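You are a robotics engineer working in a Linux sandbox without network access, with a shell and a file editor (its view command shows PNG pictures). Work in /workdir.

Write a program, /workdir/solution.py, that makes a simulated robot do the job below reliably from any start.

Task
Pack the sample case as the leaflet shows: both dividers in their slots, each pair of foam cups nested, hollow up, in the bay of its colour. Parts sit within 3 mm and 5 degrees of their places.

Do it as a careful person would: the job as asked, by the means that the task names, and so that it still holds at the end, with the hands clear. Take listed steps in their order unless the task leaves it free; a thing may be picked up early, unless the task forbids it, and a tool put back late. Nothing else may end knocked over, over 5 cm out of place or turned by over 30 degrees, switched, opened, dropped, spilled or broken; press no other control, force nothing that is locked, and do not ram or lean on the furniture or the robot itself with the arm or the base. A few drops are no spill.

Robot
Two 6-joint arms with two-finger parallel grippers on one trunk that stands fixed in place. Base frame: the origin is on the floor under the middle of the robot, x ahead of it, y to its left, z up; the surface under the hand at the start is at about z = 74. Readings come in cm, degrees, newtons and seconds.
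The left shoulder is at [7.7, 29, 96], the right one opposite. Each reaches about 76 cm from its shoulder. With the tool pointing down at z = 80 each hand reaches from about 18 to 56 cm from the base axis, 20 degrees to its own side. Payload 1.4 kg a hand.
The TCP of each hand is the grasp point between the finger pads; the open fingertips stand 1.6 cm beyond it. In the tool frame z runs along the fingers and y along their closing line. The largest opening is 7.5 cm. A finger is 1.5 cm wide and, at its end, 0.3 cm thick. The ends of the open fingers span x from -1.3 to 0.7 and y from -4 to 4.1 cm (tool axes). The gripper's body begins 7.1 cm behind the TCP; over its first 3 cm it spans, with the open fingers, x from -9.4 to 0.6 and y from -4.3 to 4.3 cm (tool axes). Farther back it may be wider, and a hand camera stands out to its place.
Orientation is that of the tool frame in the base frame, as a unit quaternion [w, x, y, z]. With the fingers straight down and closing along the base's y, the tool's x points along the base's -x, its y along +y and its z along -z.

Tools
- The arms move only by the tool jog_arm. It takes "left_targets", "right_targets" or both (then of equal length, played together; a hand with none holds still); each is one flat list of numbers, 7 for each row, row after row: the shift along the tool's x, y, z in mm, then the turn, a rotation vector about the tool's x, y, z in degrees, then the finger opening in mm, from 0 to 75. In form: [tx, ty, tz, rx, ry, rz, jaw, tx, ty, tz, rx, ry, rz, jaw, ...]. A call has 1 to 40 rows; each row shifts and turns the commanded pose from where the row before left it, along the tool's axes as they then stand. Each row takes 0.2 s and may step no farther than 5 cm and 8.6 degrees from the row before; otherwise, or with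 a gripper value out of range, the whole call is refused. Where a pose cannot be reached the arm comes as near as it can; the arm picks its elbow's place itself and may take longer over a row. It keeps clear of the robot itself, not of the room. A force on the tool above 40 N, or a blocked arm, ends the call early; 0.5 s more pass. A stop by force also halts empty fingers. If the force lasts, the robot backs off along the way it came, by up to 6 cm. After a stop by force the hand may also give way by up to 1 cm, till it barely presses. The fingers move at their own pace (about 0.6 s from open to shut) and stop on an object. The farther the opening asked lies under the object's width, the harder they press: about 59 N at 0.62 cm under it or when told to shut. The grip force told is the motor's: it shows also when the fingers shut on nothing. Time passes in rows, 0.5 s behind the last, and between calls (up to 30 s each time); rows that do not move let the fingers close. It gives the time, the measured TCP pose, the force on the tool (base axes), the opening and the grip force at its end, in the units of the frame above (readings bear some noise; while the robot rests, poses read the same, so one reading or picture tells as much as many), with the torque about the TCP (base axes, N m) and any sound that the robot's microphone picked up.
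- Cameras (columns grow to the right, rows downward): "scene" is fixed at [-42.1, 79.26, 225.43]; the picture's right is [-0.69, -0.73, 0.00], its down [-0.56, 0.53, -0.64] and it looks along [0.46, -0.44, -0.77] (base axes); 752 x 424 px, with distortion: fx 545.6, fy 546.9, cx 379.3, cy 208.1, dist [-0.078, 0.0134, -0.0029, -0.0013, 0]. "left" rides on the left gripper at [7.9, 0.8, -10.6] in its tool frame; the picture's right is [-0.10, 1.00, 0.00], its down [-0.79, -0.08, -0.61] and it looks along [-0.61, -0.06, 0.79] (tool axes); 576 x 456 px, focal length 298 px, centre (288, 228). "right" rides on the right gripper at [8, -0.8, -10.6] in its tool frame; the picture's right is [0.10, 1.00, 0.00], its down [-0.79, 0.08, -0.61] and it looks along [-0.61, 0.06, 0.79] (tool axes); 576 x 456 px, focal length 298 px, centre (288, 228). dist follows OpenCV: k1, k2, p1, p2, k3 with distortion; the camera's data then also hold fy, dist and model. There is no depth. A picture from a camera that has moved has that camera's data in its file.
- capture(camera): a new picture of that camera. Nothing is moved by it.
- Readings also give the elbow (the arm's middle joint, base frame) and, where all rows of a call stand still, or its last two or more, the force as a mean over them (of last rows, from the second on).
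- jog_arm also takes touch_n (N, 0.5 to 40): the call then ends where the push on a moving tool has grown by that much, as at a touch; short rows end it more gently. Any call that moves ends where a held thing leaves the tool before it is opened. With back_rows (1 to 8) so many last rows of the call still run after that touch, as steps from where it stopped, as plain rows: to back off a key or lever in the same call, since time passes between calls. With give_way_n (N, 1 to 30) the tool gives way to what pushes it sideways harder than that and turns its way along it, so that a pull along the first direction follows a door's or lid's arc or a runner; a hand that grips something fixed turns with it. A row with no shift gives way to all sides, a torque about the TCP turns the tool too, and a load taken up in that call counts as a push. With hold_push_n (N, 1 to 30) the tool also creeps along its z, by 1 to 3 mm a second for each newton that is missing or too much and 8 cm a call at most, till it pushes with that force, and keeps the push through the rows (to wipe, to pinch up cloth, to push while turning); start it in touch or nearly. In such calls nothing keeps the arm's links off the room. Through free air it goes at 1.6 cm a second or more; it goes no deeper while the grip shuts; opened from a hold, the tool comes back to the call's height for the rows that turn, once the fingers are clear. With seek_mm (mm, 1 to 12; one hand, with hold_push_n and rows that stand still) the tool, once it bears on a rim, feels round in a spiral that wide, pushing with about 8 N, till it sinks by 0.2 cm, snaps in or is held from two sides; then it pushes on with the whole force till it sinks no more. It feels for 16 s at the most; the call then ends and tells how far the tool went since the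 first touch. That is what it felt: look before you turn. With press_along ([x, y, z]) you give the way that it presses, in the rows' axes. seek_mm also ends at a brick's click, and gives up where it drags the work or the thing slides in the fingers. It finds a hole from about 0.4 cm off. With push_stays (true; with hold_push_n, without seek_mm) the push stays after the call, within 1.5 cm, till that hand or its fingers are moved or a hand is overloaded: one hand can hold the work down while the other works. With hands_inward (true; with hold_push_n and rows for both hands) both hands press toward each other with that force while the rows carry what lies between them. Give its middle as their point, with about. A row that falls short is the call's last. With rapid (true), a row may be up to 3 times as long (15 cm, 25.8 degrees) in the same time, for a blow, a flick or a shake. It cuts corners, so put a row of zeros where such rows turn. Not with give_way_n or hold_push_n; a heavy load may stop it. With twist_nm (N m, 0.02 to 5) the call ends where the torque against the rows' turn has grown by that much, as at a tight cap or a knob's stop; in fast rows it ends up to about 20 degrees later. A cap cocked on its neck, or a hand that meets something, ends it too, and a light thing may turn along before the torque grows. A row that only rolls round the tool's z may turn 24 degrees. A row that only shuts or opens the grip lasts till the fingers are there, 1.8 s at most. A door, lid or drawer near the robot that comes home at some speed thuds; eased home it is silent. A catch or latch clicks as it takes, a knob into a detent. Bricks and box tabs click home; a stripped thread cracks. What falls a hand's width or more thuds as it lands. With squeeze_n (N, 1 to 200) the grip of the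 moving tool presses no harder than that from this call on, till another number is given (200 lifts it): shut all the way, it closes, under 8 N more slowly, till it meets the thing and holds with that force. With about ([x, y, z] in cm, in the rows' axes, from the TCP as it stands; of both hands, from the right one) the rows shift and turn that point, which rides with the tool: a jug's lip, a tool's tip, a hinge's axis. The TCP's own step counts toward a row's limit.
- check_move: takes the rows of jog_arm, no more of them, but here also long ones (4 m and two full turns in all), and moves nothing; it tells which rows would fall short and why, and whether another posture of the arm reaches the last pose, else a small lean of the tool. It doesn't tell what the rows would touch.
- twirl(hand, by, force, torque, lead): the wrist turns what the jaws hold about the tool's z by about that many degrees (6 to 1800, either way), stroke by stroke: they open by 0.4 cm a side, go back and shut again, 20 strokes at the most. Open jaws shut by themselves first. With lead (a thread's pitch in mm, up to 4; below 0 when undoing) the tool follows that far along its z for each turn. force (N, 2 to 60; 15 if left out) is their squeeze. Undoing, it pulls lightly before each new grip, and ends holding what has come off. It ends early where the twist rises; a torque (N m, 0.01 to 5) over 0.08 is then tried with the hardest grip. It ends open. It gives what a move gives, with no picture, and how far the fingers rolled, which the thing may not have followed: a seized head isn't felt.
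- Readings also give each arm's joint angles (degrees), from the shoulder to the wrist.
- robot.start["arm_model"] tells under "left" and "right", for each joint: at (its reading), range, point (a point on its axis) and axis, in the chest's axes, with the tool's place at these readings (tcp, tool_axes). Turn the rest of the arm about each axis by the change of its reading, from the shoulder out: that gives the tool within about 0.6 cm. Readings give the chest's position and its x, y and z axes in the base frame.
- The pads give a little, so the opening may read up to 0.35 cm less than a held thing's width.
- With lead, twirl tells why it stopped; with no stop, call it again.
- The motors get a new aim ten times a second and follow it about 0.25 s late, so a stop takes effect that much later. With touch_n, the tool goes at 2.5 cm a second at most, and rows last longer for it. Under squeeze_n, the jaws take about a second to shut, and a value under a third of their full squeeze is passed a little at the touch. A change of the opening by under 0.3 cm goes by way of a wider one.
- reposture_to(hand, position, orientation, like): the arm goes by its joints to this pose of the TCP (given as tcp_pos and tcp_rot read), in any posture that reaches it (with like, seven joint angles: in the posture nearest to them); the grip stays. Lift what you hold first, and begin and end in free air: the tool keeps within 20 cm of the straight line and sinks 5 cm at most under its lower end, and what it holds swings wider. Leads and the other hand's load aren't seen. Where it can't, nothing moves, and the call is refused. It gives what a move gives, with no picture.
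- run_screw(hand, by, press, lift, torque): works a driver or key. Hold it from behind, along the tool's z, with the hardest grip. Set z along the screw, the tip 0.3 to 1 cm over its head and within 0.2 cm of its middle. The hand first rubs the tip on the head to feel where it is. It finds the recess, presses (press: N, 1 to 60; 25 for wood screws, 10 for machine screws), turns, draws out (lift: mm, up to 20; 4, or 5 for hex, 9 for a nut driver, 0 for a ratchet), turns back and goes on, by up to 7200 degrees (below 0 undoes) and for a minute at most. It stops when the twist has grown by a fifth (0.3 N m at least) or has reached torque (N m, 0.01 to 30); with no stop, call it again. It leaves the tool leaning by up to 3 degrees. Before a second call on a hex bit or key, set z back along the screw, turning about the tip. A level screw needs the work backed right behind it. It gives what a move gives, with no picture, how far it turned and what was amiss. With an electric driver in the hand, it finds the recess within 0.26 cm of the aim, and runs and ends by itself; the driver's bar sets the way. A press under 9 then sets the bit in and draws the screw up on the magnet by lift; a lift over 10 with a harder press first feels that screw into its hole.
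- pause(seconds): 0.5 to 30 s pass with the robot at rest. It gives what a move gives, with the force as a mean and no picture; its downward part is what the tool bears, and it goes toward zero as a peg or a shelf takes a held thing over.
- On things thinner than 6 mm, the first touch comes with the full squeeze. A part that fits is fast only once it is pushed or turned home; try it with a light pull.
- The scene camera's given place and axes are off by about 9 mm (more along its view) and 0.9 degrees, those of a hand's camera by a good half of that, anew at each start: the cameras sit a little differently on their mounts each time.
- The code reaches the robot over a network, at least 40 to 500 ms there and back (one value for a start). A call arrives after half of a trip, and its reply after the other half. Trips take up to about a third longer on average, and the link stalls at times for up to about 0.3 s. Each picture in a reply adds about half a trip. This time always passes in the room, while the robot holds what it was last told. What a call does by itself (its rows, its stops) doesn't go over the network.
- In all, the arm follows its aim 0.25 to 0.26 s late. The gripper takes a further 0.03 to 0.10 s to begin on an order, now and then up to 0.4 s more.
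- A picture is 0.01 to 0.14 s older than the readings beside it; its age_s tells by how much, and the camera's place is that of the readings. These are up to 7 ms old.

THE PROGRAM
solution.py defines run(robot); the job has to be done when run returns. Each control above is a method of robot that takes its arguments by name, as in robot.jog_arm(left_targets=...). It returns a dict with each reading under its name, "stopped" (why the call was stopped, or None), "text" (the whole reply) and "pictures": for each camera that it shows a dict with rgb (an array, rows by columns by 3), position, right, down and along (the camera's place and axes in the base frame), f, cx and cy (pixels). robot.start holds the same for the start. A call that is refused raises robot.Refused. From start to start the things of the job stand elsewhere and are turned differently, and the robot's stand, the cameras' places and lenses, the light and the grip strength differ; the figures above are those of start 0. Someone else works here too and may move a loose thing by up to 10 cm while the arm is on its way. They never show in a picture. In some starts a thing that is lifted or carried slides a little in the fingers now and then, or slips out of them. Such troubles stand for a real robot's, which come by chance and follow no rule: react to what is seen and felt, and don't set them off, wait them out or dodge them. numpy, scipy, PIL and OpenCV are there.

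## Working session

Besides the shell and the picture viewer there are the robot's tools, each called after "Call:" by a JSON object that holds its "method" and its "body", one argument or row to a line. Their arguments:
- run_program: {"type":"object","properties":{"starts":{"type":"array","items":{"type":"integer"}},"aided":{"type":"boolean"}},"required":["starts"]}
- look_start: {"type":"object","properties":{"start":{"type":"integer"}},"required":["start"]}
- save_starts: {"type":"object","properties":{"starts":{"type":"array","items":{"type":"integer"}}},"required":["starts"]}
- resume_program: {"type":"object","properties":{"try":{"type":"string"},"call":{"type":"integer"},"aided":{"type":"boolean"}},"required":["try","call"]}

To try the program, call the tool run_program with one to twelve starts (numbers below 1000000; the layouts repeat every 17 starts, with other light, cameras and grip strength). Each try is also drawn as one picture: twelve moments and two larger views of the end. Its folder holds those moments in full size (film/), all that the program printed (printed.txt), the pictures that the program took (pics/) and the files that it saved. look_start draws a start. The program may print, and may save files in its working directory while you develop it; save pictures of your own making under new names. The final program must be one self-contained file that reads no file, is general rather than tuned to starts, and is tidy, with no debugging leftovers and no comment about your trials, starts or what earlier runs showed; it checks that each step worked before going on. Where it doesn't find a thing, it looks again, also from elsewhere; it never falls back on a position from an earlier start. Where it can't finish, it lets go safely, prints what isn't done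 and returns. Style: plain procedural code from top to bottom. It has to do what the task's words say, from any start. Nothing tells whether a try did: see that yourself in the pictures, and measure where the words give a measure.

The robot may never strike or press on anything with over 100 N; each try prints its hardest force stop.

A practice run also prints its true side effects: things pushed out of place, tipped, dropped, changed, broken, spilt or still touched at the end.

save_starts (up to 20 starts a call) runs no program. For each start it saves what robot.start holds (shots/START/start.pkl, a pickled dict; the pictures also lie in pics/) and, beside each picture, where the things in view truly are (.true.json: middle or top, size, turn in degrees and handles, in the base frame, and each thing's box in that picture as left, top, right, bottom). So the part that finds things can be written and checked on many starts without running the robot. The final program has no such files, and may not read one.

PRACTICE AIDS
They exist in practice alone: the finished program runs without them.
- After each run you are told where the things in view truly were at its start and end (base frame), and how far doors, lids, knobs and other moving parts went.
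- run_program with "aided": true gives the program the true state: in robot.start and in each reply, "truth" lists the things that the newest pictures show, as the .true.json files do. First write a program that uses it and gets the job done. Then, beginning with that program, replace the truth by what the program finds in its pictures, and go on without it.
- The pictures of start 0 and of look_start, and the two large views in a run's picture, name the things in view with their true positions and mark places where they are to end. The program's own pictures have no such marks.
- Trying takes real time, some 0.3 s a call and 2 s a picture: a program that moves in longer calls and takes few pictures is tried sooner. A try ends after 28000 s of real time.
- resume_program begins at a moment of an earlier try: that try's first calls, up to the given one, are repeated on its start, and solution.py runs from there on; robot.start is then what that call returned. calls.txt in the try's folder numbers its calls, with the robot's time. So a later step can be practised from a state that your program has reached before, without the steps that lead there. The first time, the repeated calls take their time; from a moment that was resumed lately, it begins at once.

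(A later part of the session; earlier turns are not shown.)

```bash
cd /workdir/dev; cat p1_math.py p2_move.py p3_shapes.py
```

```text
"""Pack the sample case: two crossed dividers, then a nested pair of foam cups in each bay.

Lengths are in cm and angles in degrees. Poses are 4 x 4 matrices in the robot's base frame, with z counted from the
board. Most pose functions take whole arrays of poses.
"""
import itertools

import cv2
import numpy as np
from scipy.optimize import least_squares
from scipy.spatial.transform import Rotation

HANDS = ('left', 'right')
UP = np.array([0.0, 0.0, 1.0])
BOARD_HEIGHT = 74.8


class Trouble(Exception):
    """A step could not be done as planned."""


# ---------------------------------------------------------------- poses

def length(v):
    return np.linalg.norm(v, axis=-1)


def unit(v):
    return np.asarray(v, float) / (length(v)[..., None] + 1e-12)


def wrap(angle, half=180.0):
    return (angle + half) % (2 * half) - half


def stack(*columns):
    return np.stack(np.broadcast_arrays(*columns), axis=-1).astype(float)


def grid(*values):
    """Every combination of the values, as one array for each."""
    return [a.ravel() for a in np.meshgrid(*values, indexing='ij')]


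def turn(x=0.0, y=0.0, z=0.0):
    """Pose that turns by the rotation vector (x, y, z)."""
    v = np.radians(stack(x, y, z))
    return pose(Rotation.from_rotvec(v.reshape(-1, 3)).as_matrix().reshape(v.shape + (3,)))


def shift(x=0.0, y=0.0, z=0.0):
    return pose(np.eye(3), stack(x, y, z))


def pose(R, p=(0, 0, 0)):
    R, p = np.asarray(R, float), np.asarray(p, float)
    T = np.zeros(np.broadcast_shapes(R.shape[:-2], p.shape[:-1]) + (4, 4))
    T[..., :3, :3], T[..., :3, 3], T[..., 3, 3] = R, p, 1
    return T


def inverse(T):
    return np.linalg.inv(T)


def apply(T, points):
    origin = T[:3, 3] if T.ndim == 2 else T[..., None, :3, 3]
    return np.asarray(points, float) @ T[..., :3, :3].swapaxes(-1, -2) + origin


def nudged(T, step):
    """T shifted by step[:3] and turned about its own origin by step[3:], in the outer frame's axes."""
    step = np.asarray(step, float)
    R = turn(*np.moveaxis(step[..., 3:], -1, 0))[..., :3, :3]
    return pose(R @ T[..., :3, :3], T[..., :3, 3] + step[..., :3])


def offset(T, origin):
    """The step for which nudged(origin, step) is T."""
    R = T[..., :3, :3] @ origin[..., :3, :3].swapaxes(-1, -2)
    angles = np.degrees(Rotation.from_matrix(R.reshape(-1, 3, 3)).as_rotvec()).reshape(R.shape[:-1])
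    return np.concatenate([T[..., :3, 3] - origin[..., :3, 3], angles], axis=-1)


def apart(A, B):
    """Distance and angle between two poses."""
    step = offset(A, B)
    return length(step[..., :3]), length(step[..., 3:])


def square(R):
    u, _, vt = np.linalg.svd(np.asarray(R, float))
    return u @ vt


def heading(T):
    return np.degrees(np.arctan2(T[..., 1, 0] - T[..., 0, 1], T[..., 0, 0] + T[..., 1, 1]))


def tilt_of(T):
    return np.degrees(np.arccos(np.clip(T[..., 2, 2], -1, 1)))


def levelled(T, z=0.0):
    return shift(T[0, 3], T[1, 3], z) @ turn(z=heading(T))


def tool_at(x, y, z, yaw=0.0, pitch=0.0):
    """Fingers down, with the camera looking toward the heading yaw; pitch swings the fingers that way."""
    return shift(x, y, z) @ turn(z=yaw) @ turn(y=180 - np.asarray(pitch))


# ---------------------------------------------------------------- the arms

# What an arm's readings miss: joint zeros (6), place and tilt of its base (5), sag of the wrist (2) and the camera's
# seat (6), with the spreads to expect before anything is seen.
FLAW_USUAL = np.array([0, 0.6, 0, 0, 0, 0, 0, 0, 0.1, 0, -0.7, 0.4, 0.75, 0, 0, 0, 0, 0, 0])
FLAW_SPREAD = np.array([1.5, 1, 1, 3.5, 2.5, 2.5, 1.5, 1.5, 1.5, 0.7, 0.7, 0.2, 0.2, 0.5, 0.5, 0.5, 0.6, 0.6, 0.6])


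def read_pose(reply, hand):
    w, x, y, z = reply[hand + '_tcp_rot']
    return pose(Rotation.from_quat([x, y, z, w]).as_matrix(), reply[hand + '_tcp_pos'] - BOARD_HEIGHT * UP)


def camera_pose(picture):
    axes = square(np.array([picture['right'], picture['down'], picture['along']]).T)
    return pose(axes, picture['position'] - BOARD_HEIGHT * UP)


def make_arm(robot, hand):
    """Link lengths and joint limits from the arm model, and the arm's state."""
    start = robot.start
    model = start['arm_model'][hand]
    joints = [0, 1, 3, 4, 5, 6]
    chest = start['chest position'] - BOARD_HEIGHT * UP
    point = np.array(model['point'], float)[joints] + chest
    axis = np.array(model['axis'], float)[joints]
    tool = pose(square(np.array(model['tool_axes']).T), model['tcp'] + chest)
    wrist = point[4] + axis[4] * ((point[5] - point[4]) @ axis[4])
    side = unit(axis[1])
    arm = dict(robot=robot, hand=hand, side=1 if hand == 'left' else -1,
               base=np.r_[point[0, :2], point[1, 2]], reach=(point[1] - point[0]) @ np.cross(side, UP),
               links=length([point[2] - point[1], point[3] - point[2], wrist - point[3]]),
               wrist=apply(inverse(tool), wrist), flaws=FLAW_USUAL.copy(), read=read_pose(start, hand),
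               jaw=75.0, width=start[hand + '_gripper_width'], thing=None, tips=None)
    sign = np.sign([axis[0, 2], 1, 1, 1, axis[4] @ np.cross(wrist - point[3], side), -axis[5] @ tool[:3, 2]])
    zero = np.array(model['at'])[joints] - sign * posture(arm, tool)
    arm['limits'] = np.sort((np.array(model['range'])[joints] - zero[:, None]) * sign[:, None], axis=1)
    arm['limits'][1:3, 0] = np.maximum(arm['limits'][1:3, 0], [-42, 15])
    arm['seat'] = inverse(arm['read']) @ camera_pose(start['pictures'][hand])
    return arm


def posture(arm, T):
    """Joint angles (base, shoulder, elbow, wrist pitch, wrist yaw, roll) for a tool pose as it is read."""
    R = T[..., :3, :3]
    wrist = T[..., :3, 3] + R @ arm['wrist'] - arm['base']
    upper, fore, last = arm['links']
    swing = np.arctan2(wrist[..., 1], wrist[..., 0])
    local = np.cos(swing)[..., None] * R[..., 0, :] + np.sin(swing)[..., None] * R[..., 1, :]
    across = np.cos(swing)[..., None] * R[..., 1, :] - np.sin(swing)[..., None] * R[..., 0, :]
    pitch = np.arctan2(local[..., 2], R[..., 2, 2]) % (2 * np.pi)
    back = np.cos(pitch)[..., None] * local - np.sin(pitch)[..., None] * R[..., 2, :]
    r = length(wrist[..., :2]) - arm['reach'] - last * np.sin(pitch)
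    h = wrist[..., 2] - last * np.cos(pitch)
    elbow = np.arccos(np.clip((r * r + h * h - upper ** 2 - fore ** 2) / (2 * upper * fore), -1, 1))
    shoulder = np.arctan2(r, h) - np.arctan2(fore * np.sin(elbow), upper + fore * np.cos(elbow))
    return wrap(np.degrees(stack(swing, shoulder, elbow, pitch - shoulder - elbow,
                                 np.arcsin(np.clip(across[..., 2], -1, 1)), np.arctan2(back[..., 1], back[..., 0]))))


def skeleton(arm, q):
    """At joint angles q: the tool pose, the places of elbow, forearm's end and wrist, and the two wrist axes."""
    q = np.radians(q)
    out = stack(np.cos(q[..., 0]), np.sin(q[..., 0]), 0)
    side = stack(-out[..., 1], out[..., 0], 0)
    angles = np.cumsum(q[..., 1:4], axis=-1)[..., None]
    links = np.sin(angles) * out[..., None, :] + np.cos(angles) * UP
    places = (arm['base'] + arm['reach'] * out)[..., None, :] + np.cumsum(links * arm['links'][:, None], axis=-2)
    last, yaw, roll = links[..., 2, :], q[..., 4:5], q[..., 5:6]
    back = np.cross(side, last)
    y = np.cos(yaw) * side - np.sin(yaw) * last
    R = np.stack([np.cos(roll) * back - np.sin(roll) * y, np.sin(roll) * back + np.cos(roll) * y,
                  np.cos(yaw) * last + np.sin(yaw) * side], axis=-1)
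    return pose(R, places[..., 2, :] - R @ arm['wrist']), places, np.stack([side, -back], axis=-2)


def joint_room(arm, read):
    """Degrees left to the nearest joint limit; below zero where the pose cannot be reached."""
    q = posture(arm, read)
    return np.minimum(q - arm['limits'][:, 0], arm['limits'][:, 1] - q).min(-1)


def mounting(arm):
    return nudged(pose(np.eye(3), arm['base']), np.r_[arm['flaws'][6:11], 0]) @ pose(np.eye(3), -arm['base'])


def true_tool(arm, read=None):
    """Where the tool really is when it is read at the given pose (by default: now)."""
    read = arm['read'] if read is None else read
    q = posture(arm, read)
    _, places, axes = skeleton(arm, q)
    lever = apply(read, [[-3.5, 0, -11]]) - places[..., 1:, :]
    q[..., 3:5] += 0.1 * arm['flaws'][11:13] * np.cross(lever, axes)[..., 2]
    return mounting(arm) @ skeleton(arm, q + arm['flaws'][:6])[0]


def camera_seat(arm):
    """The camera's true pose in the tool frame."""
    return nudged(np.eye(4), arm['flaws'][13:]) @ arm['seat']


def reading_for(arm, T):
    """The pose that is read when the tool really is at T."""
    wanted = posture(arm, inverse(mounting(arm)) @ T)
    q = wanted - arm['flaws'][:6]
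    q = q + wanted - posture(arm, inverse(mounting(arm)) @ true_tool(arm, skeleton(arm, q)[0]))
    return np.where((wanted[..., 2] > 10)[..., None, None], skeleton(arm, q)[0], shift(z=500))


# ---------------------------------------------------------------- moving

def rows_for(arm, poses):
    """The rows that lead from each pose to the next."""
    rows = offset(inverse(poses[:-1]) @ poses[1:], np.eye(4)) * [10, 10, 10, 1, 1, 1]
    return np.c_[rows, np.full(len(rows), arm['jaw'])]


def play(arm, poses, **options):
    """Play the steps from each pose to the next as rows. Tells why the robot stopped them, if it did."""
    hand, rows = arm['hand'], rows_for(arm, poses)
    for k in range(0, len(rows), 40):
        reply = arm['robot'].jog_arm(**{hand + '_targets': rows[k:k + 40].ravel().tolist()}, **options)
        arm.update(read=read_pose(reply, hand), width=reply[hand + '_gripper_width'])
        if reply['stopped']:
            return reply['stopped']
    return None


def jog(arm, path=(), jaw=None, rest=0, **options):
    """Go through poses (as they are to be read), counted from the present reading. Tells why it stopped, if so.
    An arm that is held back on its way ceases to push."""
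    if jaw is not None:
        arm['jaw'] = float(jaw)
    poses = np.array([arm['read'], *path])
    if len(path) and joint_room(arm, poses[1:]).min() < min(0.0, joint_room(arm, poses[0]) - 0.5):
        raise Trouble('a pose is out of reach')
    stopped = play(arm, np.concatenate([poses, poses[[-1] * rest]]), **options)
    distance, angle = apart(poses[-1], arm['read'])
    if not stopped and (distance > 1.4 or angle > 3):
        play(arm, np.array([poses[-1], *straight(poses[-1], arm['read'])]))
        return 'it is held back'
    return stopped


def firmly(stopped):
    if stopped:
        raise Trouble(f'an arm did not get where it was sent ({stopped})')


def robot_agrees(arm, path):
    """Whether the robot would follow the poses all the way; it shuns its own body."""
    poses = np.array([arm['read'], *path[::-(1 + len(path) // 41)][::-1]])
    try:
        reply = arm['robot'].check_move(**{arm['hand'] + '_targets': rows_for(arm, poses).ravel().tolist()})
    except arm['robot'].Refused:
        return False
    if 'fall short' in reply['text']: log('   CHECK', reply['text'][:150], posture(arm, poses[-1]))
    return 'fall short' not in reply['text']


def straight(A, B, step=1.5):
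    """Poses along the straight way from A to B, B included."""
    distance, angle = apart(A, B)
    count = int(np.ceil(max(distance / step, angle / min(3 * step, 6), 1)))
    return nudged(A, np.arange(1, count + 1)[:, None] / count * offset(B, A))


def sweep(arm, postures, step=3.0):
    """Poses that lead evenly through the given joint angles, gently at both ends."""
    fine = np.vstack([np.linspace(a, b, 20) for a, b in zip(postures, postures[1:])])
    poses = skeleton(arm, fine)[0]
    distance, angle = apart(poses[1:], poses[:-1])
    gone = np.r_[0, np.cumsum(np.maximum(distance / step, angle / (2.2 * step)) + 1e-6)]
    speed = np.ones(int(np.ceil(gone[-1])) + 1)
    speed[[0, -1]] = 0.5
    marks = np.cumsum(speed) / speed.sum() * gone[-1]
    return skeleton(arm, stack(*[np.interp(marks, gone, joint) for joint in fine.T]))[0]


def slide(arm, T, step=1.5, **options):
    """Move the true tool straight to T."""
    return jog(arm, reading_for(arm, straight(true_tool(arm), T, step)), **options)


def settle(arm, T, within=0.06, lever=8.0, tries=8):
    """Work against the joints' friction until the true tool rests at T; errors of angle count at the given lever.
    Small steps come out unevenly, so each further try is content with a little less."""
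    for k in range(tries):
        miss = offset(reading_for(arm, T), arm['read'])
        if max(length(miss[:3]), np.radians(length(miss[3:])) * lever) < within + 0.012 * k:
            return
        jog(arm, straight(arm['read'], nudged(arm['read'], max(0.9 - 0.1 * k, 0.6) * miss), 1.0), rest=1)


def set_jaw(arm, opening, **options):
    jog(arm, jaw=opening, rest=3, **options)


# ---------------------------------------------------------------- shapes
# The case's frame lies under its middle, x pointing away from the robot. A cup's lies under its foot, x along the
# stripe. A divider's lies at its middle, x along it and z upward as it is packed.

CASE_OUT, CASE_IN, CASE_TOP, FLOOR = 11.78, 11.42, 5.0, 0.42
BAY, CARD, DISC, DISC_SHIFT = 5.79, 4.5, 3.07, 1.09
BAYS = BAY * stack(*grid([1, -1], [1, -1]), 0)
BAY_NAMES = ('black', 'pink', 'beige', 'white')
WALLS = [(turn(z=90 * k) @ shift(11.6, 0, 2.5), np.array([0.2, CASE_OUT, 2.5])) for k in range(4)]
RIBS = [(turn(z=90 * k) @ shift(11, 0, 2.4), np.array([0.4, 0.6, 2.4])) for k in range(4)]
PLATE = np.array([11.25, 0.15, 2.2])
CUP_OUTSIDE = np.array([[1.06, -0.06], [2.79, 0.65], [3.99, 1.67], [4.83, 2.9], [5.0, 3.69]])
CUP_INSIDE = np.array([[0.0, 0.6], [1.43, 0.65], [2.7, 1.17], [3.9, 2.12], [4.87, 3.47]])
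CUP_RADIUS, CUP_TOP = CUP_OUTSIDE[-1]
CUP_BALL, STRIPE, NESTED = 5.42, 0.5, 0.64
# Sections of a finger: z, its two edges in x, and its inner and outer face beyond the jaws' opening.
FINGER = np.array([[1.58, -0.47, 0.62, 0.0, 0.27], [-1.09, -2.95, 0.62, 0.09, 0.75], [-3.5, -5.8, 0.62, 0.2, 1.77],
                   [-4.7, -9.7, 0.62, 0.25, 2.25], [-6.0, -9.9, 0.62, 0.3, 2.4]])
TIP, WIDE = FINGER[0, 0], 7.5


def ring(radius, z, count):
    a = np.arange(count) * 2 * np.pi / count
    return stack(radius * np.cos(a), radius * np.sin(a), z)


def corners(half):
    return stack(*grid([-1, 1], [-1, 1], [-1, 1])) * half


def edge(a, b, side, step=0.5):
    """Samples of a straight edge as rows of point, direction, and the way to its marked (bright or inner) side."""
    a, b = np.asarray(a, float), np.asarray(b, float)
    n = max(1, int(length(b - a) / step))
    t = (np.arange(n)[:, None] + 0.5) / n
    return np.c_[a + t * (b - a), np.tile(unit(b - a), (n, 1)), np.tile(side, (n, 1))]


def moved_edges(T, edges):
    R = T[:3, :3]
    return np.c_[apply(T, edges[:, :3]), edges[:, 3:6] @ R.T, edges[:, 6:9] @ R.T]


def fourfold(edges):
    return np.vstack([moved_edges(turn(z=90 * k), edges) for k in range(4)])


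def circle(radius, z, count, side):
    """Samples of a level circle like those of edge(), marked outward (1) or inward (-1)."""
    out = ring(1, 0, count)
    return np.c_[radius * out + z * UP, np.cross(UP, out), side * out]


def floor_edges():
    """The borders of the four cards in the case and of the colour discs on them."""
    card = fourfold(edge([CARD, -4.2, 0], [CARD, 4.2, 0], [-1, 0, 0]))
    disc = moved_edges(shift(DISC_SHIFT), circle(DISC, 0, 32, 1))
    return np.vstack([moved_edges(shift(x, y, FLOOR + 0.04), np.vstack([card, disc])) for x, y, _ in BAYS])


def finger_section(z, width, side):
    """The four corners of a finger's cross-section at tool height z."""
    x0, x1, inner, outer = [np.interp(-z, -FINGER[:, 0], FINGER[:, k]) for k in range(1, 5)]
    return np.array([[x, side * (width / 2 + y), z] for x in (x0, x1) for y in (inner, outer)])


def finger_edges():
    """The outline of the wide open fingers as their own camera sees it."""
    edges = []
    for side in (-1, 1):
        tip, kink, root = [finger_section(z, WIDE, side) for z in FINGER[:3, 0]]
        edges += [edge(root[3], kink[3], [0, -side, 0], 0.35), edge(kink[3], tip[3], [0, -side, 0], 0.2),
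                  edge(tip[3], (tip[2] + tip[3]) / 2, -UP, 0.02), edge(tip[2], tip[0], [0, side, 0], 0.25),
                  edge(tip[0], kink[0], [0, side, 0], 0.3)]
    return np.vstack(edges)


FLOOR_EDGES, FINGER_EDGES = floor_edges(), finger_edges()
OUTER_RIM = fourfold(edge([CASE_OUT, -11.3, CASE_TOP], [CASE_OUT, 11.3, CASE_TOP], [-1, 0, 0]))
INNER_RIM = fourfold(edge([CASE_IN, -11, CASE_TOP], [CASE_IN, 11, CASE_TOP], [1, 0, 0]))
CUP_RIM = circle(CUP_RADIUS, CUP_TOP, 80, -1)
CUP_HULL = np.vstack([ring(r, z, int(7 * r) * 2) for r, z in CUP_OUTSIDE])
SKIN = {'cup': np.vstack([ring(r, z, int(5 * r)) for r, z in CUP_OUTSIDE[[0, 2, 4]]]),
        'divider': stack(*grid(np.linspace(-1, 1, 24), [0], [-1, 0, 1])) * PLATE}
```

```bash
cd /workdir/dev; cat p4_see.py p5_plan.py
```

```text
# ---------------------------------------------------------------- pictures

GREY, GAMMA = np.ones(3) / 3, 2.2
# How many pixels away edges are sought in the successive rounds of a fit.
NARROW, BROAD = (8, 6, 4, 3, 2, 2), (22, 14, 9, 6, 4, 3, 2, 2)
COLOUR_AXES = np.array([GREY, [1.0, -1.0, 0.0], [0.4, 0.4, -0.8]])


def project(view, points):
    c = apply(inverse(view['pose']), points)
    return c[..., :2] / np.maximum(c[..., 2:], 0.5) * view['f'] + view['centre']


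def sample(image, uv):
    flat = np.asarray(uv, np.float32).reshape(-1, uv.shape[-2], 2)
    values = cv2.remap(image, flat[..., 0], flat[..., 1], cv2.INTER_LINEAR, borderMode=cv2.BORDER_REPLICATE)
    return values.reshape(uv.shape[:-1] + image.shape[2:])


def make_view(world, arm, picture):
    """A hand camera's picture with its true pose and the mask of the pixels that the hands leave free."""
    read = camera_pose(picture) @ inverse(arm['seat'])
    image = cv2.GaussianBlur(picture['rgb'].astype(np.float32) ** GAMMA, (0, 0), 0.7) ** (1 / GAMMA)
    view = dict(image=image, f=picture['f'], centre=np.array([picture['cx'], picture['cy']]) - 0.5, read=read,
                pose=true_tool(arm, read) @ camera_seat(arm), discs=arm.get('discs'))
    mask = np.zeros(picture['rgb'].shape[:2], np.uint8)
    mask[[0, -1]] = mask[:, [0, -1]] = 1
    for each in world['arms']:
        T = true_tool(each, read if each is arm else None)
        pieces = [np.vstack([finger_section(z, each['width'], side) for z in pair])
                  for side in (-1, 1) for pair in zip(FINGER[:-1, 0], FINGER[1:, 0])]
        pieces.append(corners([5.3, 4.6, 2.3]) + [-4.6, 0, -8])
        for piece in pieces:
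            points = apply(T, piece)
            if each is arm or apply(inverse(view['pose']), points)[:, 2].min() > 2:
                cv2.fillConvexPoly(mask, cv2.convexHull(np.round(project(view, points)).astype(np.int32)), 1)
    view['free'] = (1 - cv2.dilate(mask, np.ones((7, 7), np.uint8))).astype(np.float32)
    return view


def look(world, arm):
    return make_view(world, arm, arm['robot'].capture(camera=arm['hand'])['pictures'][arm['hand']])


def is_held(thing):
    return 'hand' in (thing['carrier'] or ())


def place_of(thing, case=None):
    """Where a thing is taken to be now; it may ride with a hand or with the case, for which a pose can be given."""
    carrier = thing['carrier']
    if carrier is None:
        return thing['pose']
    return (true_tool(carrier) if is_held(thing) else carrier['pose'] if case is None else case) @ thing['pose']


def put(thing, T, carrier=None):
    thing.update(carrier=carrier, pose=np.eye(4))
    thing['pose'] = inverse(place_of(thing)) @ T


def solids(world, without=(), case=None):
    """The known things as boxes (pose, half size) and cups (pose)."""
    case = world['case']['pose'] if case is None else case
    boxes = [] if case is None else [(case @ T, half) for T, half in WALLS + RIBS]
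    things = [t for t in world['things'] if t['pose'] is not None and not any(t is other for other in without)]
    boxes += [(place_of(t, case), PLATE) for t in things if t['kind'] == 'divider']
    return boxes, [place_of(t, case) for t in things if t['kind'] == 'cup']


def in_sight(view, points, boxes=(), cups=()):
    """Which points are in the picture, and not behind a hand, a box or a cup."""
    eye = view['pose'][:3, 3]
    seen = ((points - eye) @ view['pose'][:3, 2] > 2) & (sample(view['free'], project(view, points)) > 0.9)
    for T, half in boxes:
        a = apply(inverse(T), points)
        t = (np.array([-1, 1])[:, None, None] * (half - 0.03) - a) / (apply(inverse(T), eye) - a + 1e-9)
        near, far = t.min(0).max(1), t.max(0).min(1)
        seen &= (near > far) | (far < 0) | (near > 1)
    for T in cups:
        a = apply(inverse(T), points)
        d = apply(inverse(T), eye) - a + 1e-9
        for radius, z in CUP_OUTSIDE[1:]:
            t = (z - a[:, 2]) / d[:, 2]
            seen &= (t < 0) | (t > 1) | (length(a[:, :2] + t[:, None] * d[:, :2]) > radius + 0.15)
    return seen


def visible(view, edges, boxes=(), cups=()):
    return edges[in_sight(view, edges[:, :3], boxes, cups)] if len(edges) else edges


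def tone(rgb):
    """Brightness (logarithmic) and two tints, scaled so that shading counts little."""
    c = rgb @ COLOUR_AXES.T
    return np.concatenate([0.5 * np.log(c[..., :1] + 20), 1.5 * c[..., 1:] / (c[..., :1] + 30)], axis=-1)


def match_edges(view, edges, reach, key=None, inside=None):
    """The picture's edge next to each sample: a rise of the colour mix `key` toward the marked side, or else any
    change of colour, the more readily where the marked side has the tone `inside`."""
    uv = project(view, edges[:, :3])
    along = unit(project(view, edges[:, :3] + 0.01 * edges[:, 3:6]) - uv)
    normal = np.c_[-along[:, 1], along[:, 0]]
    normal[((project(view, edges[:, :3] + 0.01 * edges[:, 6:9]) - uv) * normal).sum(1) < 0] *= -1
    s = np.arange(-reach - 2, reach + 2.01, 0.5)
    line = uv[:, None] + s[:, None] * normal[:, None]
    profile = sum(sample(view['image'], line + k * along[:, None]) for k in (-1.2, 0, 1.2)) / 3
    level = profile.mean((1, 2))[:, None, None] + 1e-3
    # An edge is chosen by its slope as pictured, and located by its slope in linear light, where blur is even.
    steps = np.array([profile / (level + 20), (profile / level) ** GAMMA])
    steps = steps[:, :, 2:] - steps[:, :, :-2]
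    slope, linear = length(steps @ COLOUR_AXES.T) if key is None else steps @ key
    before, here, after = slope[:, 2:-4], slope[:, 3:-3], slope[:, 4:-2]
    score = np.sqrt(np.clip(here, 0, 0.1)) * ((here >= after) & (here > before) & (here > 0.015))
    score = score * np.exp(-(s[4:-4] / reach) ** 2)
    if inside is not None:
        score = score / (1 + (length(tone(profile[:, 8:]) - inside) / 0.2) ** 2)
    i, k = np.arange(len(uv)), score.argmax(1) + 3
    for _ in range(2):
        k = k + linear[i[:, None], k[:, None] + [-1, 0, 1]].argmax(1) - 1
    a, b, c = linear[i, k - 1], linear[i, k], linear[i, k + 1]
    return s[k + 1] + np.clip(0.25 * (a - c) / np.minimum(a - 2 * b + c, -1e-6), -0.25, 0.25), normal, score.max(1) > 0


def loose(distance, angle):
    """Weight that lets a pose stray by about these cm and degrees (numbers or triples)."""
    return np.diag(1 / np.r_[np.broadcast_to(distance, 3), np.broadcast_to(angle, 3)])


def hinged(T, frame, distance, angle):
    """Like loose, for a thing at T, but counted at the origin of `frame` and along its axes."""
    lever = np.radians(np.cross(np.eye(3), frame[:3, 3] - T[:3, 3])).T
    axes = frame[:3, :3].T
    return loose(distance, angle) @ np.block([[axes, axes @ lever], [np.zeros((3, 3)), axes]])


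def fit_edges(T, views, outline, reaches, weight):
    """Refine the pose T so that outline(T, view, reach), a list of (edges, key, inside), lies on the pictures' edges.
    `weight` ties it to where it began. Gives the pose, the information in it, the count and the share of the samples
    that were met, and that share for the direction in which it is least."""
    expected, tie = T, weight.T @ weight
    for reach in reaches:
        rows = [np.zeros((0, 9))]
        for view in views:
            for edges, key, inside in outline(T, view, reach):
                if len(edges):
                    miss, normal, found = match_edges(view, edges, reach, key, inside)
                    c = apply(inverse(view['pose']), edges[:, :3])
                    pull = np.c_[normal, -(normal * c[:, :2]).sum(1) / c[:, 2]] * view['f'] / c[:, 2:]
                    pull = pull @ view['pose'][:3, :3].T
                    rows.append(np.c_[pull, np.radians(np.cross(edges[:, :3] - T[:3, 3], pull)),
                                      np.where(found, miss, 1e3), edges[:, 3:5]])
        slopes, misses, directions = np.split(np.vstack(rows), [6, 7], axis=1)
        misses, step = misses[:, 0], np.zeros(6)
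        for scale in np.array([0.5, 0.35, 0.25, 0.2, 0.2]) * max(reach, 2.5):
            trust = (misses < 1e3) / (1 + ((misses - slopes @ step) / scale) ** 2) / max(1, reach / 3) ** 2
            information = slopes.T @ (slopes * trust[:, None])
            step = np.linalg.solve(information + tie, slopes.T @ (trust * misses) + tie @ offset(expected, T))
        T = nudged(T, step)
    met = np.abs(misses - slopes @ step) < np.maximum(0.6, 0.03 * length(slopes[:, :3]))
    ratio = np.linalg.solve(directions.T @ directions + 8 * np.eye(2),
                            directions[met].T @ directions[met] + 5 * np.eye(2))
    return dict(pose=T, information=information, count=met.sum(), share=met.sum() / max(len(met), 1),
                least=np.linalg.eigvals(ratio).real.min())


def gradients(view):
    return [cv2.Sobel(tone(view['image']).astype(np.float32), -1, *order) / 8 for order in ((1, 0), (0, 1))]


def search(view, layers, yaws, count, span=48, cell=0.4):
    """The likeliest level poses (z = 0) of a shape, given as layers of edges that each lie at one height."""
    slopes = gradients(view)
    ahead = view['pose'][:3, 3] + 25 * view['pose'][:3, :3] @ [0, -0.4, 1]
    steps = np.arange(-span, span, cell)
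    x, y = np.meshgrid(ahead[0] + steps, ahead[1] + steps)
    scores = np.zeros((len(yaws),) + x.shape, np.float32)
    for edges in layers:
        points = stack(x, y, edges[0, 2])
        uv = project(view, points)
        du, dv = [sample(slope, uv) for slope in slopes]
        gx, gy = [du * d[..., :1] + dv * d[..., 1:] for d in np.gradient(uv, axis=(1, 0))]
        power = (du ** 2 + dv ** 2).sum(-1)
        field = ((gx + 1j * gy) ** 2).sum(-1) / ((gx ** 2 + gy ** 2).sum(-1) + 1e-12) * power / (power + 0.012 ** 2)
        field *= sample(view['free'], uv) * ((points - view['pose'][:3, 3]) @ view['pose'][:3, 2] > 5)
        for score, yaw in zip(scores, yaws):
            turned = moved_edges(turn(z=yaw), edges)
            middle = int(np.abs(turned[:, :2]).max() / cell) + 3
            kernel = np.zeros((2 * middle + 1,) * 2, complex)
            column, row = np.round(turned[:, :2].T / cell).astype(int) + middle
            np.add.at(kernel, (row, column), -(turned[:, 3] + 1j * turned[:, 4]) ** 2)
            for part in (np.real, np.imag):
                score += cv2.filter2D(part(field).astype(np.float32), -1, cv2.GaussianBlur(part(kernel), (0, 0), 0.8))
    best, which, found = scores.max(0), scores.argmax(0), []
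    for _ in range(count):
        k = np.unravel_index(best.argmax(), best.shape)
        found.append((float(best[k]), shift(x[k], y[k]) @ turn(z=yaws[which[k]])))
        best[np.hypot(x - x[k], y - y[k]) < 2] = -np.inf
    return found


# ---------------------------------------------------------------- the case

def fit_case(world, view, T, reaches, weight):
    """Fit the case by its cards, its rim and the tops of the dividers that are packed."""
    def outline(T, view, reach):
        hiding = solids(world, case=T)
        parts = [(visible(view, moved_edges(T, edges), *hiding), key, None) for edges, key in
                 ((FLOOR_EDGES, GREY), (INNER_RIM, GREY), (OUTER_RIM, GREY if reach > 2 else None))]
        for thing in world['things'][:2]:
            if thing['packed']:
                edges = visible(view, top_edges(place_of(thing, T), view), *hiding)
                parts.append((edges, DIVIDERS[thing['name']]['key'] if reach > 2 else None, None))
        return parts
    return fit_edges(T, [view], outline, reaches, weight)


def disc_tones(view, T):
    """The tone of the colour disc in each bay of the empty case, or NaN where it does not show."""
    tones = np.full((len(BAYS), 3), np.nan)
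    for k, bay in enumerate(BAYS):
        points = apply(T, ring(2, FLOOR, 16) + bay + [DISC_SHIFT, 0, 0])
        points = points[in_sight(view, points, [(T @ wall, half) for wall, half in WALLS])]
        if len(points) > 8:
            tones[k] = np.median(tone(sample(view['image'], project(view, points))), axis=0)
    return tones


def search_case(world, view, aim_error):
    """The best fit of the case anywhere in the picture; the camera's aim may be off by aim_error degrees."""
    layers, guesses = [FLOOR_EDGES, np.vstack([OUTER_RIM, INNER_RIM])], []
    for x, y in set(itertools.product((-aim_error, 0, aim_error), repeat=2)):
        aimed = nudged(view['pose'], [0, 0, 0, x, y, 0])
        for score, T in search(dict(view, pose=aimed), layers, np.arange(-36, 37, 4), 3):
            guesses.append((score, view['pose'] @ inverse(aimed) @ T))
    guesses.sort(key=lambda guess: -guess[0])
    weight = loose([2, 2, 0.3 + aim_error], [0.5 + aim_error, 0.5 + aim_error, 4])
    fits = [fit_case(world, view, T, (10, 7, 5, 3, 2, 2), weight) for _, T in guesses[:5]]
    return max(fits, key=lambda fit: fit['count'] * fit['share'])


# ---------------------------------------------------------------- keeping clear

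# Balls (x, y, z, radius) around the gripper's body, the wrist and the camera, in the tool frame.
HAND_BALLS = np.array([[x, y, -7.9, 1.25] for x in np.linspace(-8.7, -0.1, 6) for y in (-3.5, 3.5)]
                      + [[x, y, -9, 2.0] for x in (-8.4, -4.6, -0.9) for y in (-3.3, 0, 3.3)]
                      + [[-4.4, 0, -11.5, 4], [-4.4, 0, -14, 4], [-4.4, 0, -16.6, 4.5],
                         [2, 0, -11.5, 2], [5, 0, -11.5, 2], [8.3, 0, -11.2, 3]])
PLATFORM = (shift(4.3, 0, 7.9), np.array([12, 44, 3.2]))
# The space kept free for the leaflet behind the case and for the room's walls beside the table, from the case.
SURROUNDINGS = [(shift(13.5, 0, -0.8) @ turn(y=24) @ shift(10, 0, 14), np.array([10, 35, 17.5])),
                (shift(0, 88, 0), np.array([90, 20, 90])), (shift(0, -88, 0), np.array([90, 20, 90]))]
CLUTTER_TOP = 5.5


def partner(world, arm):
    return next(each for each in world['arms'] if each is not arm)


def arm_balls(arm, T):
    """Centres and radii of balls that cover the hand's body and the arm's links at the true tool pose T."""
    _, places, axes = skeleton(arm, posture(arm, inverse(mounting(arm)) @ T))
    shares = np.array([[0, 0.5, 0.5], [0, 1, 0], [0.25, 0.75, 0], [0.5, 0.5, 0], [0.75, 0.25, 0], [1, 0, 0]])
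    links = np.concatenate([shares @ places, places[..., 2:, :] + 4.2 * axes[..., 1:, :]], axis=-2)
    links = links @ mounting(arm)[:3, :3].T + mounting(arm)[:3, 3]
    return (np.concatenate([apply(T, HAND_BALLS[:, :3]), links], axis=-2),
            np.r_[HAND_BALLS[:, 3], 5, 5, 5, 5, 5, 6.5, 4.5])


def finger_points(width):
    heights = np.r_[np.arange(TIP, -1.6, -0.15), -2, -2.7, -3.5, -4.1, -4.7, -6]
    return np.vstack([finger_section(z, width, side) for z in heights for side in (-1, 1)])


def distance_to(points, boxes=(), cups=(), floor=0.0):
    """Signed distance from each point to the nearest solid; cups count as filled."""
    distance = points[..., 2] - floor
    for T, half in boxes:
        out = np.abs(apply(inverse(T), points)) - half
        distance = np.minimum(distance, length(np.maximum(out, 0)) + np.minimum(out.max(-1), 0))
    for T in cups:
        local = apply(inverse(T), points)
        distance = np.minimum(distance, np.maximum(length(local - CUP_BALL * UP) - CUP_BALL, local[..., 2] - CUP_TOP))
    return distance


def clearance(world, arm, T, width, touched=(), floor=0.0, load=None):
    """Least gap between the arm at each pose T and all that stands around. The fingers may meet the things `touched`;
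    `load` are points in the tool frame that go along."""
    balls, radii = arm_balls(arm, T)
    fine = apply(T, finger_points(width) if load is None else np.vstack([finger_points(width), load]))
    fixed = [(world['platform'] @ PLATFORM[0], PLATFORM[1])] + [(world['home'] @ S, half) for S, half in SURROUNDINGS]
    boxes, cups = solids(world, [arm['thing'], *touched])
    gap = distance_to(fine, boxes + fixed, cups, floor).min(-1)
    boxes, cups = solids(world, [arm['thing']])
    gap = np.minimum(gap, (distance_to(balls, boxes + fixed, cups, floor) - radii).min(-1))
    # The robot itself shuns its platform by the readings, not by the true pose.
    read = reading_for(arm, T)
    gap = np.minimum(gap, distance_to(apply(read, finger_points(width)[::5]), [PLATFORM], floor=-50).min(-1) + 0.3)
    as_read = distance_to(apply(read, HAND_BALLS[:, :3]), [PLATFORM], floor=-50) - HAND_BALLS[:, 3]
    return np.minimum(gap, as_read.min(-1))


def all_balls(arm, T):
    """Like arm_balls, with small balls on the fingers and on what they hold."""
    balls, radii = arm_balls(arm, T)
    points = finger_points(arm['width'])[::13]
    if arm['thing'] is not None:
        points = np.vstack([points, apply(arm['thing']['pose'], SKIN[arm['thing']['kind']][::2])])
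    return np.concatenate([balls, apply(T, points)], axis=-2), np.r_[radii, np.ones(len(points))]


def partner_gap(world, arm, T, other_at=None):
    other = partner(world, arm)
    near, radii = all_balls(arm, T)
    far, far_radii = all_balls(other, true_tool(other) if other_at is None else other_at)
    return (length(near[..., None, :] - far[..., None, :, :]) - radii[:, None] - far_radii).min((-1, -2)) - 2.5


def airborne_gap(world, arm, T):
    """Clearance of the arm with its load when it has to stay above everything on the table."""
    thing = arm['thing']
    load = None if thing is None else apply(thing['pose'], SKIN[thing['kind']])
    gap = clearance(world, arm, T, max(arm['width'], 1), floor=CLUTTER_TOP, load=load)
    return np.minimum(gap, partner_gap(world, arm, T)) - world['doubt']


def effort(arm, reads):
    return length((posture(arm, reads) - posture(arm, arm['read'])) * [1, 1, 1, 0.6, 0.6, 0.4])


def level_ways(arm, goal):
    """Rows of joint angles that carry the held thing straight to the goal without tipping it, turning either way."""
    hold = arm['thing']['pose']
    start, end = true_tool(arm, np.array([arm['read'], goal])) @ hold
    step = offset(end, start)
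    ways = []
    for extra in (0, -360):
        steps = np.linspace(0, 1, 25)[:, None] * (step + np.r_[0, 0, 0, extra * unit(step[3:])])
        reads = reading_for(arm, nudged(start, steps) @ inverse(hold))
        if joint_room(arm, reads).min() > 1 and np.abs(np.diff(posture(arm, reads), axis=0)).max() < 30:
            ways.append(posture(arm, reads))
    return ways


def routes(world, arm, goal):
    """One row of poses after another that takes the arm through free air to the pose `goal` as read."""
    ends = posture(arm, np.array([arm['read'], goal]))
    needed = min(0.6, airborne_gap(world, arm, true_tool(arm, np.array([arm['read'], goal]))).min() - 0.1)
    random = np.random.default_rng(0)
    ways = ([] if arm['thing'] is None else level_ways(arm, goal)) + [ends]
    for size in np.linspace(0.15, 1, 120):
        bend = size * (random.normal(size=6) * [10, 12, 15, 15, 15, 10] - [0, 20, 0, 0, 0, 0])
        inner = np.linspace(*ends, 7)[[1, 5]] + bend
        ways.append(np.vstack([ends[0], np.clip(inner, arm['limits'][:, 0] + 3, arm['limits'][:, 1] - 3), ends[1]]))
    for way in ways:
        path = sweep(arm, way)
        if airborne_gap(world, arm, true_tool(arm, path)).min() >= needed:
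            yield path


def travel(world, arm, choices, jaw=None):
    """Go through free air to the first of the true tool poses that there is a way to. Tells whether there was one."""
    goals = reading_for(arm, np.reshape(choices, (-1, 4, 4)))
    for goal in goals[joint_room(arm, goals) > 0.5][:5]:
        for path in itertools.islice(routes(world, arm, goal), 3):
            if robot_agrees(arm, path):
                firmly(jog(arm, path, jaw, rest=1))
                return True
    return False


def best_first(world, arm, poses, penalty=0.0, room=5.0):
    """Those of the poses in free air that the arm can take, the cheapest first."""
    reads = reading_for(arm, poses)
    cost = penalty + effort(arm, reads) / 100
    order = np.argsort(np.where(joint_room(arm, reads) > room, cost, np.inf))[:(joint_room(arm, reads) > room).sum()]
    for k in range(0, len(order), 60):
        some = poses[order[k:k + 60]]
        free = airborne_gap(world, arm, some) > 0.7
        if free.any():
            return some[free]
    return poses[:0]


def viewpoints(arm, target, distance, slant, yaw, twist=0.0):
    """Tool poses that show the target in the free upper part of the picture, slanting from above toward yaw."""
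    ray = arm['seat'][:3, :3] @ unit([0, -0.4, 1])
    aimed = tool_at(*target, yaw, slant - np.degrees(np.arctan2(-ray[0], ray[2])))
    back = np.multiply.outer(distance, ray) + arm['seat'][:3, 3]
    return aimed @ turn(*np.multiply.outer(ray, twist)) @ pose(np.eye(3), -back)


def park(world, arm):
    """Fold the arm out to its own side, clear of the other one's work."""
    if arm.get('parked') is not arm['read']:
        x, y, z, pitch = grid([20, 24], [34, 38, 42, 46], [20, 23], [5, 15])
        poses = tool_at(x, arm['side'] * y, z, arm['side'] * 2 * (y - 34), pitch)
        if not travel(world, arm, best_first(world, arm, poses, -y)):
            raise Trouble(f"the {arm['hand']} arm cannot get out of the way")
        arm['parked'] = arm['read']


def take_over(world, arm):
    park(world, partner(world, arm))
```

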